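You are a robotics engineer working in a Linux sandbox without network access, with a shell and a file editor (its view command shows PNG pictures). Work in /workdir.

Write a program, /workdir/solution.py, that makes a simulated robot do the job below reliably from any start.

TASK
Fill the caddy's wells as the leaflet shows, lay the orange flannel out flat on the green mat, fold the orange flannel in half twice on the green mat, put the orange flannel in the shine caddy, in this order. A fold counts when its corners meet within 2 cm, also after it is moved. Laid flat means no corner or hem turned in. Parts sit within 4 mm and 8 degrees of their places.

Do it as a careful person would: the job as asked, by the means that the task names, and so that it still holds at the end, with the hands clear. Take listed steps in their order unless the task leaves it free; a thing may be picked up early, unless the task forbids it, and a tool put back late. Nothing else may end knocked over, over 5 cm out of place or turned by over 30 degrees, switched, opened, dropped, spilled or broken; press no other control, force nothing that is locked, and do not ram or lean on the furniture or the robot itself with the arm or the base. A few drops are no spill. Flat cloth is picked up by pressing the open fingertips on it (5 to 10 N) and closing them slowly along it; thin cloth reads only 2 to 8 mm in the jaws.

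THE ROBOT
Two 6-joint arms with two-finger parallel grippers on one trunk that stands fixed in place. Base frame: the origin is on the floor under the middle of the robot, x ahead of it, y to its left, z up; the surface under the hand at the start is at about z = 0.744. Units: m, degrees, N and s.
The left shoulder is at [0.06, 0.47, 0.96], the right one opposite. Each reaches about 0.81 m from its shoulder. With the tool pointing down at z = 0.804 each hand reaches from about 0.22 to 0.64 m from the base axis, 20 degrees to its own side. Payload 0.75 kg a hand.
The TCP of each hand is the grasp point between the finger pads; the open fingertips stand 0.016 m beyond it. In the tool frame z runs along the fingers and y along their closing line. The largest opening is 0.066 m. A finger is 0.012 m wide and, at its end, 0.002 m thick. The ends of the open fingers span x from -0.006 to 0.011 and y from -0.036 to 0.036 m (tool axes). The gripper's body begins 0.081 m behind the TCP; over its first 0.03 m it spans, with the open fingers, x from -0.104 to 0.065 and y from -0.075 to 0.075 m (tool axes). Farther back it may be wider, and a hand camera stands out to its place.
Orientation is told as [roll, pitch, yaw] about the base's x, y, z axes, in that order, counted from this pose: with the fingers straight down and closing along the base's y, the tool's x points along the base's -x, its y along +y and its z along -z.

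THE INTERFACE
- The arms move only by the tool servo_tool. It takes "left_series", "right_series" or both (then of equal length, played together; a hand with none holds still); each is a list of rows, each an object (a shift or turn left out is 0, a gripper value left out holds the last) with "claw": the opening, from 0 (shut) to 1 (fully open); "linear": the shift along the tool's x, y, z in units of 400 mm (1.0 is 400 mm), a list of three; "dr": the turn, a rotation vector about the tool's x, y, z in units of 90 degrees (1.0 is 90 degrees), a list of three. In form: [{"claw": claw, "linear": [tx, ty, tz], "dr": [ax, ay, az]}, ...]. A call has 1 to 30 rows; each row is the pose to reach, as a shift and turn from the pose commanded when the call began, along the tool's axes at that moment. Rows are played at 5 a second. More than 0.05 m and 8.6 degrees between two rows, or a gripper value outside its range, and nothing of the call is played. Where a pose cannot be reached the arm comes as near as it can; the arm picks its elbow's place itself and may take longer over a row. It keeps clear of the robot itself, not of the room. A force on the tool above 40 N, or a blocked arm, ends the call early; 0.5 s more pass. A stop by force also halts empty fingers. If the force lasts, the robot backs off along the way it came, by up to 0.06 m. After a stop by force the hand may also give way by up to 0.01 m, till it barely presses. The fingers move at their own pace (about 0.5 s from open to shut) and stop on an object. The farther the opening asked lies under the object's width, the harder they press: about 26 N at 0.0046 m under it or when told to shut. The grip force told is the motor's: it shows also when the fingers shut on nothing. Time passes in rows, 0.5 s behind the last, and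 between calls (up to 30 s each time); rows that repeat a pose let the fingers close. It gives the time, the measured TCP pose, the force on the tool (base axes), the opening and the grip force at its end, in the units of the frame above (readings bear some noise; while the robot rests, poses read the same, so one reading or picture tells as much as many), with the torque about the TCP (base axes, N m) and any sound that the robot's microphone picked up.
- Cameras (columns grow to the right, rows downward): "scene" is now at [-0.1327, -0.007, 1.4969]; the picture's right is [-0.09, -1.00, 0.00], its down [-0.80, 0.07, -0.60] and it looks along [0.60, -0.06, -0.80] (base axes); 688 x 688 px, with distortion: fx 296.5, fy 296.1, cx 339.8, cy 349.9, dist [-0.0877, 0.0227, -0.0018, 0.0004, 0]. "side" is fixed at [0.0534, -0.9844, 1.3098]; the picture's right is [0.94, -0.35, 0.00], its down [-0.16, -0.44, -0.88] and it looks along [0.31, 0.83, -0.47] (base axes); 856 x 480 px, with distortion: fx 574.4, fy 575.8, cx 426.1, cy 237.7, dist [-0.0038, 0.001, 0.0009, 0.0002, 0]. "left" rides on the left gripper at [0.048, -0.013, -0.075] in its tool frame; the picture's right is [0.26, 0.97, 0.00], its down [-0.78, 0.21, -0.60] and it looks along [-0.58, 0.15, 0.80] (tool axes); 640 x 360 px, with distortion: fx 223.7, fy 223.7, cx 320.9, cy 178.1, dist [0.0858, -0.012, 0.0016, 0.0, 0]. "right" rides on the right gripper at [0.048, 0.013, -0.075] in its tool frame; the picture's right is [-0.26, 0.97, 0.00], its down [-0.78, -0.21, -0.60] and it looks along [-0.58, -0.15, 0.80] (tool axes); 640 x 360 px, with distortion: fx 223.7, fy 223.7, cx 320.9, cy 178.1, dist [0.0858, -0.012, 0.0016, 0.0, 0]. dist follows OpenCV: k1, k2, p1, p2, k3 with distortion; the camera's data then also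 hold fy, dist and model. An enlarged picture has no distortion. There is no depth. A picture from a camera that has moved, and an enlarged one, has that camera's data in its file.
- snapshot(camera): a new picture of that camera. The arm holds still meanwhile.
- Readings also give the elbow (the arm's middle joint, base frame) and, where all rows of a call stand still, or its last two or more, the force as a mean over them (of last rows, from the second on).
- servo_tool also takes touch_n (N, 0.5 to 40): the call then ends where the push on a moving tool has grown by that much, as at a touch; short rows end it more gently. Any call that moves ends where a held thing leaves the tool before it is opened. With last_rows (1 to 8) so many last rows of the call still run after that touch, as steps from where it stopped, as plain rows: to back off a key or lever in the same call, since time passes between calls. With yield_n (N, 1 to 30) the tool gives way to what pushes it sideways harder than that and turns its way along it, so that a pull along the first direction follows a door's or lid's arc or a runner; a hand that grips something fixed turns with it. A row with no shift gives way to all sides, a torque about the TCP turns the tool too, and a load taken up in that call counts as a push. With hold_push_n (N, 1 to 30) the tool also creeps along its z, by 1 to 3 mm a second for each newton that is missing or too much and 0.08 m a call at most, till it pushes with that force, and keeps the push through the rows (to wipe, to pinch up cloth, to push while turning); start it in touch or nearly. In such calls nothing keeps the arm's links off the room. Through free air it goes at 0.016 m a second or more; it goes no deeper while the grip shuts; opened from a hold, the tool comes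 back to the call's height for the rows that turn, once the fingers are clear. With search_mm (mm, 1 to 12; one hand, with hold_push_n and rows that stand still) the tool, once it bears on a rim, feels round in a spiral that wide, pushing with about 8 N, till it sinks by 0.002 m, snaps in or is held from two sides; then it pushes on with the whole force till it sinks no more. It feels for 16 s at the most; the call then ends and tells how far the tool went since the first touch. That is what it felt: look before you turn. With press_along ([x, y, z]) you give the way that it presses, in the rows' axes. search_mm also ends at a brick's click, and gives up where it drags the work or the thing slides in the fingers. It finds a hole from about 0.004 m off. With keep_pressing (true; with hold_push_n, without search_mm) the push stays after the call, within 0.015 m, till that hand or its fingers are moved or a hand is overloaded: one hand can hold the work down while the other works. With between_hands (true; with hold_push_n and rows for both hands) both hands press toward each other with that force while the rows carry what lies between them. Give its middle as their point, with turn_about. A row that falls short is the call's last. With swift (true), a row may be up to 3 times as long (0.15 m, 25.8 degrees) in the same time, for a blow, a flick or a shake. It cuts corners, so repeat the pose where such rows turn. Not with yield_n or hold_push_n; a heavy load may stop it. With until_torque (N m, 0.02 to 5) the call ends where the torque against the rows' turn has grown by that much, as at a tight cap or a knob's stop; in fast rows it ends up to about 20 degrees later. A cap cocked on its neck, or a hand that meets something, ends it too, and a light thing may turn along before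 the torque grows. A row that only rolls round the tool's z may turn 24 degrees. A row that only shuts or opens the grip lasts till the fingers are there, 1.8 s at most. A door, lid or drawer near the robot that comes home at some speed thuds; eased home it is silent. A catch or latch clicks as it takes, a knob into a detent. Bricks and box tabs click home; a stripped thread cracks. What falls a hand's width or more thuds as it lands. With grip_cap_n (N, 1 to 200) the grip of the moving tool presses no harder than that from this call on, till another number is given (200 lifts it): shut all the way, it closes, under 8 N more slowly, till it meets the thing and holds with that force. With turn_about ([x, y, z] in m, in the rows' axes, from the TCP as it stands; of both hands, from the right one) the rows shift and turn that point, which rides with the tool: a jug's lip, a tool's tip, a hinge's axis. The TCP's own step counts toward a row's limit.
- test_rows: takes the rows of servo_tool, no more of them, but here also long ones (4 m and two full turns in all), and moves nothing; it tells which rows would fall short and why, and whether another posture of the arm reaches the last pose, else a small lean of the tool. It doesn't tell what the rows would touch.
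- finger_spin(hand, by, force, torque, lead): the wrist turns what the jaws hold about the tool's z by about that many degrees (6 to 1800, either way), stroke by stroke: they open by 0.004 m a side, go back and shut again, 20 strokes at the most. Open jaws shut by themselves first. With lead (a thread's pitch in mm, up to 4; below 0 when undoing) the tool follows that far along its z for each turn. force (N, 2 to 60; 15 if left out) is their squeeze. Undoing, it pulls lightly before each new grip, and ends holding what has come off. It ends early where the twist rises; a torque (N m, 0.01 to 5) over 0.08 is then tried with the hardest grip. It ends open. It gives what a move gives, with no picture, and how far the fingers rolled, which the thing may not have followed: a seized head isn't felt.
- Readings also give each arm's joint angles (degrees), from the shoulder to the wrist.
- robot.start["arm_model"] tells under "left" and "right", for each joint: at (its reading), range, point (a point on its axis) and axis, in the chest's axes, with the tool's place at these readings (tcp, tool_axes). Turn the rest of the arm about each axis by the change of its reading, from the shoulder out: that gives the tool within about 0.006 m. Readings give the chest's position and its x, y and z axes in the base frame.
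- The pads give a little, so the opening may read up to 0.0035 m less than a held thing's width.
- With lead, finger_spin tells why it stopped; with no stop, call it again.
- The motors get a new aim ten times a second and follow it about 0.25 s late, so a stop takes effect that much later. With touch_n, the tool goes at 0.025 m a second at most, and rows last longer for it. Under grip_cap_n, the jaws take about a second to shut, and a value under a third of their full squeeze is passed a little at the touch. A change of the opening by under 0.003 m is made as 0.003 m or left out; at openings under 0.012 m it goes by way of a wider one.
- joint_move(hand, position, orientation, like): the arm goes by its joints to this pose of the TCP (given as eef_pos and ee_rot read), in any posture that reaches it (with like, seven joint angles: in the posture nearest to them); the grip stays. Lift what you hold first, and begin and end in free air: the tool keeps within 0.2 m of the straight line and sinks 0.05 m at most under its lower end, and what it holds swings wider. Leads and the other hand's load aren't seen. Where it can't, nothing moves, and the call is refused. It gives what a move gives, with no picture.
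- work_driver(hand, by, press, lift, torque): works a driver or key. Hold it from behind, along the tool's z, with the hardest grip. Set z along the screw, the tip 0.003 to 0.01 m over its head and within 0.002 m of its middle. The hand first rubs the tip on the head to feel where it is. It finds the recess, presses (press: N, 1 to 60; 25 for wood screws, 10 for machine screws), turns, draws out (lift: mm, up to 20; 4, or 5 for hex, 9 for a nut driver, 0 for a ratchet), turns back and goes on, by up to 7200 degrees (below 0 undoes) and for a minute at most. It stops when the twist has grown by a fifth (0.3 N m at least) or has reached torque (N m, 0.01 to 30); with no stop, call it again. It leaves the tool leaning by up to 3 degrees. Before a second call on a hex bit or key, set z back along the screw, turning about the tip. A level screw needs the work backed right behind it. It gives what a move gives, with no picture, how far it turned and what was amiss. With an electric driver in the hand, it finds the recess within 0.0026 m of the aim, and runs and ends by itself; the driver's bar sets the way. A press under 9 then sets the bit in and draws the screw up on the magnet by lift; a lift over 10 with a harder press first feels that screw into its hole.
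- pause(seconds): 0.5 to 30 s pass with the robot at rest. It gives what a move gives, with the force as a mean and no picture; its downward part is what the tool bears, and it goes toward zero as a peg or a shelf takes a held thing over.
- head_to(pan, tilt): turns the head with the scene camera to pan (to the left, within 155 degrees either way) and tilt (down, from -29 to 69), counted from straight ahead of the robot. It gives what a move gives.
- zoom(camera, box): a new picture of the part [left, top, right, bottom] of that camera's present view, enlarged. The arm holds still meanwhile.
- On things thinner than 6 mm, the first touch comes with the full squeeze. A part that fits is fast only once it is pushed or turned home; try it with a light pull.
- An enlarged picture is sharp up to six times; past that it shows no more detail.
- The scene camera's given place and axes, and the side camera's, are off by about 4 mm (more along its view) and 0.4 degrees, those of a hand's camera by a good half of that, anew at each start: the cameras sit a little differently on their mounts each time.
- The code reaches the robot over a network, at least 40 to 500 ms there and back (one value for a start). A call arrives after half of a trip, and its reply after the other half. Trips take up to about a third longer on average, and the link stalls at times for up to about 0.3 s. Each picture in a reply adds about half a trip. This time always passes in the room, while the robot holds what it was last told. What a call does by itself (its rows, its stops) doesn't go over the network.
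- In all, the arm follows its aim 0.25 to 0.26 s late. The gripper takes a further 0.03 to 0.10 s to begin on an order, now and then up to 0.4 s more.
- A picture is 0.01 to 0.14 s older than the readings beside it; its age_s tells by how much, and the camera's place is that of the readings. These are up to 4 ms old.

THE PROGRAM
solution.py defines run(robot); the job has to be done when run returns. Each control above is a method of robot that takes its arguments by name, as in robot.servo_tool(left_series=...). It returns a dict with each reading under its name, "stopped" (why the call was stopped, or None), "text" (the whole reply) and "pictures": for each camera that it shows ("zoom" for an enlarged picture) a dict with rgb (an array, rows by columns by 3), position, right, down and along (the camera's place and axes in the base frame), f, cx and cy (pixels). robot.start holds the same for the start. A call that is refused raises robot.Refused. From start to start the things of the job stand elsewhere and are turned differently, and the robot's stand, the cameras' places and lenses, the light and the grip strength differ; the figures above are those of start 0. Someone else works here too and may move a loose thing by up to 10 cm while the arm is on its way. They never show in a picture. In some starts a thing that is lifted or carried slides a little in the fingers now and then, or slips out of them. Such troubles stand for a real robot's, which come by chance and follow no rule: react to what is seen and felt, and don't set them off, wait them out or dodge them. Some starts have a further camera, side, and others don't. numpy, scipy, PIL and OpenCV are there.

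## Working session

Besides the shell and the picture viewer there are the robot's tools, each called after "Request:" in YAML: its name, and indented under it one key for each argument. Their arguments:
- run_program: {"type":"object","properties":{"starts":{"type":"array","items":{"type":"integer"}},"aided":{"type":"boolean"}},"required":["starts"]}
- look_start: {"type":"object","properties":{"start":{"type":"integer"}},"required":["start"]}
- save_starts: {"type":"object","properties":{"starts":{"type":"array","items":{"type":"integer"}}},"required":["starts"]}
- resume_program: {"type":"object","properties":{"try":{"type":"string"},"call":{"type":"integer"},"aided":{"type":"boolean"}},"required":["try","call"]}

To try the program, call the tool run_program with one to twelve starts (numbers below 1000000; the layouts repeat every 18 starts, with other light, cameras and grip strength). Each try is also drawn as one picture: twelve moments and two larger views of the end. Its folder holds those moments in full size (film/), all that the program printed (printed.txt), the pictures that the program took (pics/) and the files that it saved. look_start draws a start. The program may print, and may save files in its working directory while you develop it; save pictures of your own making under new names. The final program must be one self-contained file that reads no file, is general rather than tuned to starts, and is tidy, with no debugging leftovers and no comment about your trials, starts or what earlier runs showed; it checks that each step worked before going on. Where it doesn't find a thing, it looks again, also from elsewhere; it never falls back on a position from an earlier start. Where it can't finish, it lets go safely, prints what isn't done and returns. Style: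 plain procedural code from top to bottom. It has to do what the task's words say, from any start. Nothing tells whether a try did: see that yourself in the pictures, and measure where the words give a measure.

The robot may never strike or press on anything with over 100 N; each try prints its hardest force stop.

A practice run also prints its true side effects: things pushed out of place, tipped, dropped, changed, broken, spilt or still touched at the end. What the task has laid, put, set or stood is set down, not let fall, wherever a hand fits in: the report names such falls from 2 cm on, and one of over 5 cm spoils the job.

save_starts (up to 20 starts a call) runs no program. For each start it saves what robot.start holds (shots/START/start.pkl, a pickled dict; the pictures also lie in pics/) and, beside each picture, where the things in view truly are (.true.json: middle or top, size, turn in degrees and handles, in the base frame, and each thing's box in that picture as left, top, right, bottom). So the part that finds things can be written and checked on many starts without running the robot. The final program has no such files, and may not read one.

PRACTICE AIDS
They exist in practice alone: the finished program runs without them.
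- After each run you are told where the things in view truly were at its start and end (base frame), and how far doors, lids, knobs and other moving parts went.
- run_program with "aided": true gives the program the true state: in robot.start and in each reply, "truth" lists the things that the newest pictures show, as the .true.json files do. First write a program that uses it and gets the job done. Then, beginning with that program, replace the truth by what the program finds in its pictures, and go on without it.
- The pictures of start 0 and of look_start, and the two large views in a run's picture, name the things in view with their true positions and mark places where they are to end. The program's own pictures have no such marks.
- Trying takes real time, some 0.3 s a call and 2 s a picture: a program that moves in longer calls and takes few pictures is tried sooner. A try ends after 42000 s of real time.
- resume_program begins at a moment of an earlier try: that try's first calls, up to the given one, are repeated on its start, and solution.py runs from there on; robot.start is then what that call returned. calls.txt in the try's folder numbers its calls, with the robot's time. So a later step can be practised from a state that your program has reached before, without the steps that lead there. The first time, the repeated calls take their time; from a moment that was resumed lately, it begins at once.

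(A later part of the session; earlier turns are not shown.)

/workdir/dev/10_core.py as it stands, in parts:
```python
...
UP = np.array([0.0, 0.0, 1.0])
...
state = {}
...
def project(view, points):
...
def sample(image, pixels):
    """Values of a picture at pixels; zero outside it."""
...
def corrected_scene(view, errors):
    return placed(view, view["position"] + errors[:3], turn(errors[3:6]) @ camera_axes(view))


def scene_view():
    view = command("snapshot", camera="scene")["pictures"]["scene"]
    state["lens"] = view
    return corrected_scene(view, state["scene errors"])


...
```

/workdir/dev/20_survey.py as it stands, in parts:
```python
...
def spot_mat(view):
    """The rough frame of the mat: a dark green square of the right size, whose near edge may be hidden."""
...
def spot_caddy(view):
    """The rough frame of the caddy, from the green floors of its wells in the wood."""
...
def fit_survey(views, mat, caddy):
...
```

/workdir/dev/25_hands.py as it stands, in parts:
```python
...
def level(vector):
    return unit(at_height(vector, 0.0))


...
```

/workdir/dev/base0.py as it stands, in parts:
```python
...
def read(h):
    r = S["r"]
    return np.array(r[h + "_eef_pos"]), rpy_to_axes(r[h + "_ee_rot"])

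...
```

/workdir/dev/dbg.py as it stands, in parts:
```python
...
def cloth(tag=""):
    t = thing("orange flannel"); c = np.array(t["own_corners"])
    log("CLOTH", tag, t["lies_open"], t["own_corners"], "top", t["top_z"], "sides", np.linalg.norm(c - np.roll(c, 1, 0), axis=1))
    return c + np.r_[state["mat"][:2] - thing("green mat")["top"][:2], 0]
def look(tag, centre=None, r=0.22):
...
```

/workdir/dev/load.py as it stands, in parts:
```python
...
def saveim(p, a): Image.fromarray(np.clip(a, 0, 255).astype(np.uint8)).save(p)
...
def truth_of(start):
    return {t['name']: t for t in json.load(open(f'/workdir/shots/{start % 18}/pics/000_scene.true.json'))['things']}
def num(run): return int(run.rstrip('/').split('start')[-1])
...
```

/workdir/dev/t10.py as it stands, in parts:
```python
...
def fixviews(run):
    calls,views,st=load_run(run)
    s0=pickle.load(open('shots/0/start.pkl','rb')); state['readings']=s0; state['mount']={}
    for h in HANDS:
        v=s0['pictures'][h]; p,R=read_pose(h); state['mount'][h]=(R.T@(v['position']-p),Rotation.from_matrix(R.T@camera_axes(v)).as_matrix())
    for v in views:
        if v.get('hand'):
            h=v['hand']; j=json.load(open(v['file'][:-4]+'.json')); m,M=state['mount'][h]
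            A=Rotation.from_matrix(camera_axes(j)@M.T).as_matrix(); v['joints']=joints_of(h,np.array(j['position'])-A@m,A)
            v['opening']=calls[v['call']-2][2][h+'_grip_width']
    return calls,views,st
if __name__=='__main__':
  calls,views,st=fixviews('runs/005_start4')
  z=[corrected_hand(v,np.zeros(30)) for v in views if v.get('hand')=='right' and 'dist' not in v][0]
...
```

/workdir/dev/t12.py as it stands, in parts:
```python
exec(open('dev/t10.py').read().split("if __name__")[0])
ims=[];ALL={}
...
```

View /workdir/pics/m.png

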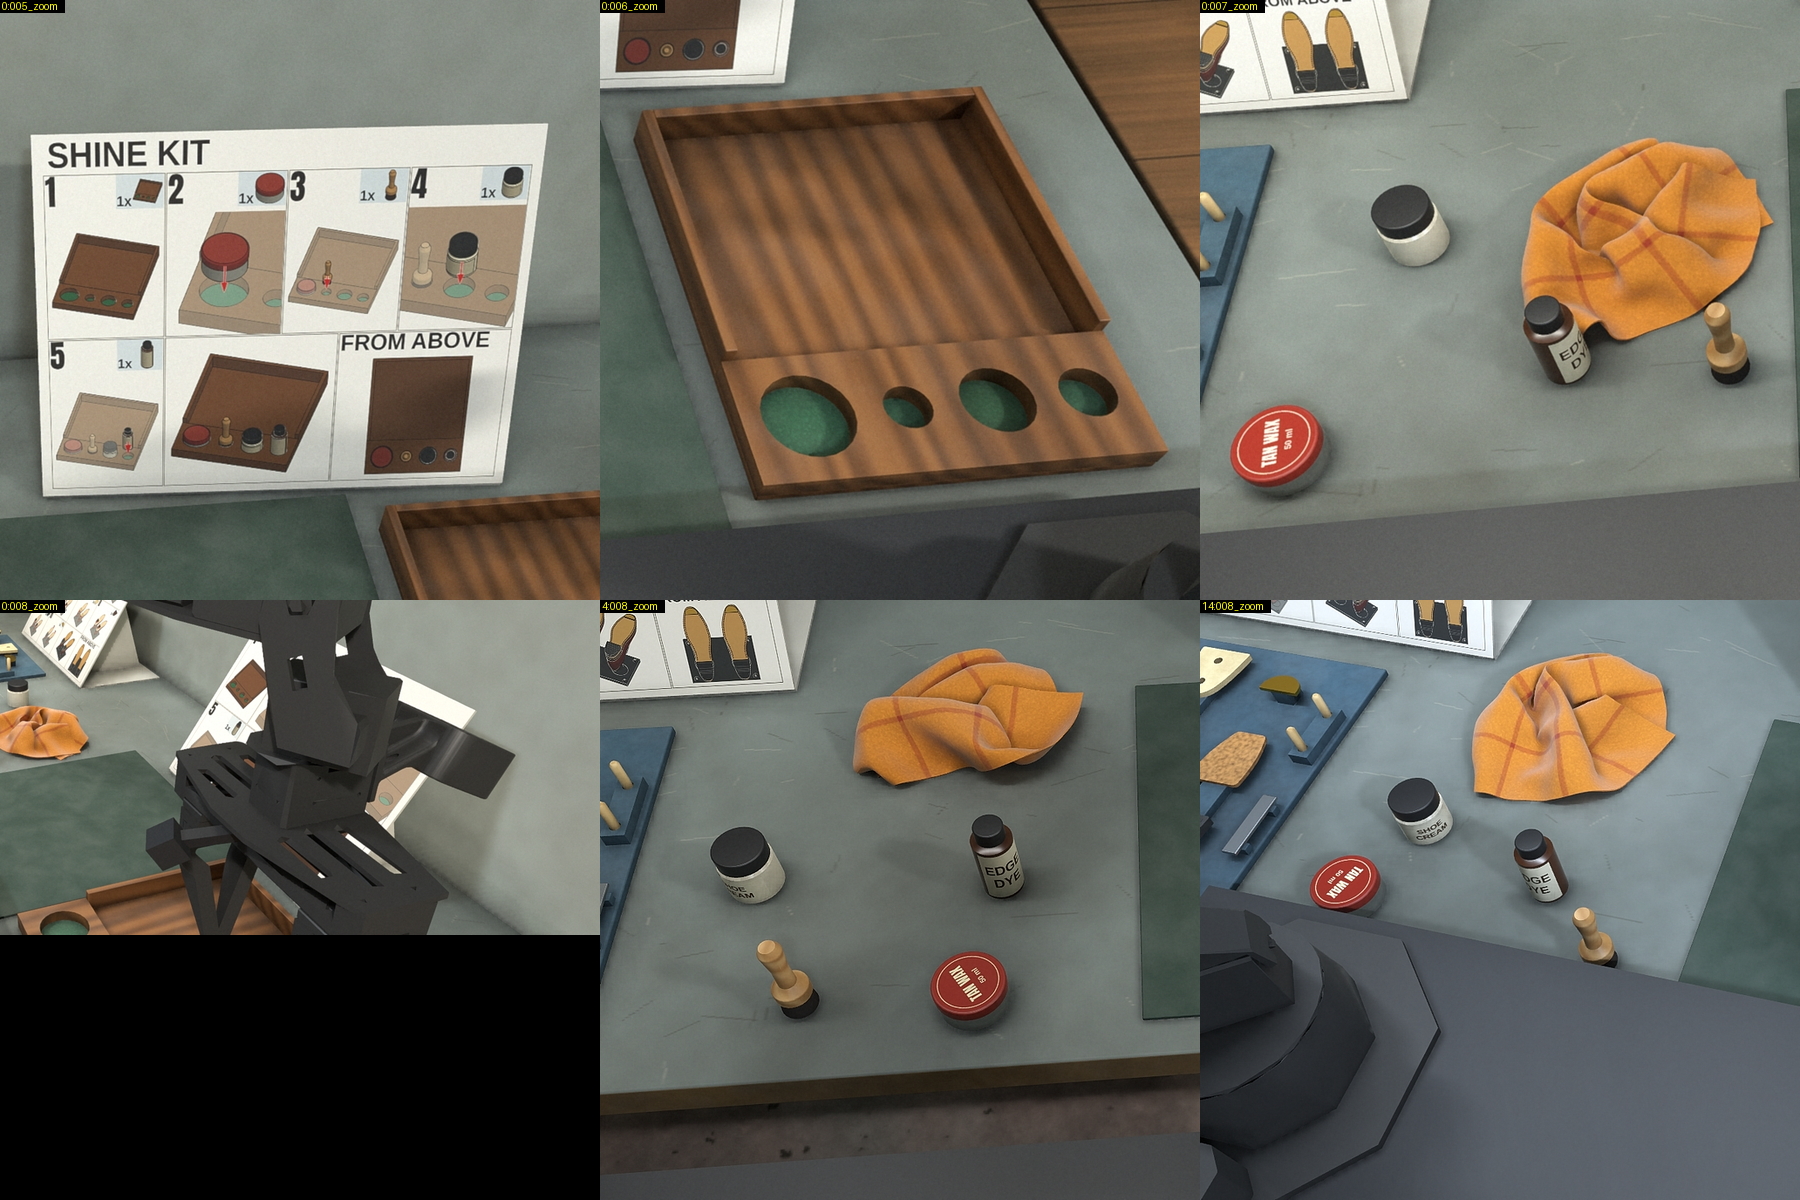

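```bash
cd /workdir && cat dev/t10.py | head -24; cat > dev/t17.py <<'EOF'
exec(open('dev/t10.py').read().split("if __name__")[0])
PROF={'wax tin':[(0,.027),(.018,.027),(.018,.028),(.027,.028)],'dauber':[(0,.0125),(.014,.0125),(.014,.014),(.026,.014),(.026,.007),(.062,.007),(.07,.0095),(.078,.006)],
'cream jar':[(0,.022),(.034,.022),(.036,.0205),(.048,.0205)],'edge dye bottle':[(0,.0165),(.055,.0165),(.062,.0105),(.075,.0105)]}
rows=[]
for run in ('runs/005_start4','runs/005_start10'):
    calls,views,st=fixviews(run); a,b=spot_mat(views[0]),spot_caddy(views[0]); fit_survey(views[1:3],a,b)
    v=corrected_scene(views[3],state['scene errors']); T=truth_of(num(run)); ims=[]
    print(state['mat'],T['green mat']['top'])
    for name,prof in PROF.items():
        c=np.array(T[name]['centre']); c[2]=.74
        d=level(c-v['position']); s=np.cross(UP,d)
        us,zs=np.meshgrid(np.linspace(.04,-.04,400),np.linspace(.11,-.04,600))
        P=c+us[...,None]*s+zs[...,None]*UP
        im=np.ascontiguousarray(sample(v['rgb'],project(v,P)))
        k=(v['position'][2]-.77)/np.linalg.norm((c-v['position'])[:2])
        for z,r in prof:
            cv2.ellipse(im,(200,int((.11-z)/.15*600)),(int(r/.08*400),int(r*k/.15*600)),0,0,180,(0,255,255),1)
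        for z in range(0,90,10): cv2.putText(im,str(z),(0,int((.11-z/1000)/.15*600)+4),0,.4,(255,255,0),1)
        ims.append(im)
    rows.append(np.hstack(ims))
saveim('pics/m.png',np.vstack(rows))
EOF
python3 dev/t17.py
```

```text
exec(open('dev/load.py').read())
import time
def fixviews(run):
    calls,views,st=load_run(run)
    s0=pickle.load(open('shots/0/start.pkl','rb')); state['readings']=s0; state['mount']={}
    for h in HANDS:
        v=s0['pictures'][h]; p,R=read_pose(h); state['mount'][h]=(R.T@(v['position']-p),Rotation.from_matrix(R.T@camera_axes(v)).as_matrix())
    for v in views:
        if v.get('hand'):
            h=v['hand']; j=json.load(open(v['file'][:-4]+'.json')); m,M=state['mount'][h]
            A=Rotation.from_matrix(camera_axes(j)@M.T).as_matrix(); v['joints']=joints_of(h,np.array(j['position'])-A@m,A)
            v['opening']=calls[v['call']-2][2][h+'_grip_width']
    return calls,views,st
if __name__=='__main__':
  calls,views,st=fixviews('runs/005_start4')
  z=[corrected_hand(v,np.zeros(30)) for v in views if v.get('hand')=='right' and 'dist' not in v][0]
  print(on_level(in_tool_frame(z),[(519,134),(600,143),(510,137),(513,194),(545,257),(40,275),(121,232),(113,234),(145,276),(134,335)],.016)[:,:2])
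  ims=[]
  for v in [v for v in views if v.get('hand') and 'dist' in v][-16:][[0,2,3].__len__()*0:]:
    pass
  hv=[corrected_hand(v,np.zeros(30)) for v in views if v.get('hand') and 'dist' in v]
  for v in (hv[8],hv[20],hv[21],hv[22]):
    ims.append(v['rgb']*(.5+.5*free_of_fingers(v)[...,None])+40*(1-free_of_fingers(v)[...,None])*[1,0,0])
  saveim('pics/a.png',np.vstack([np.hstack(ims[:2]),np.hstack(ims[2:])]))
[ 0.4957 -0.1312  0.0013] [0.495, -0.135, 0.744]
[ 0.4992 -0.1316 -0.0011] [0.495, -0.135, 0.744]
```

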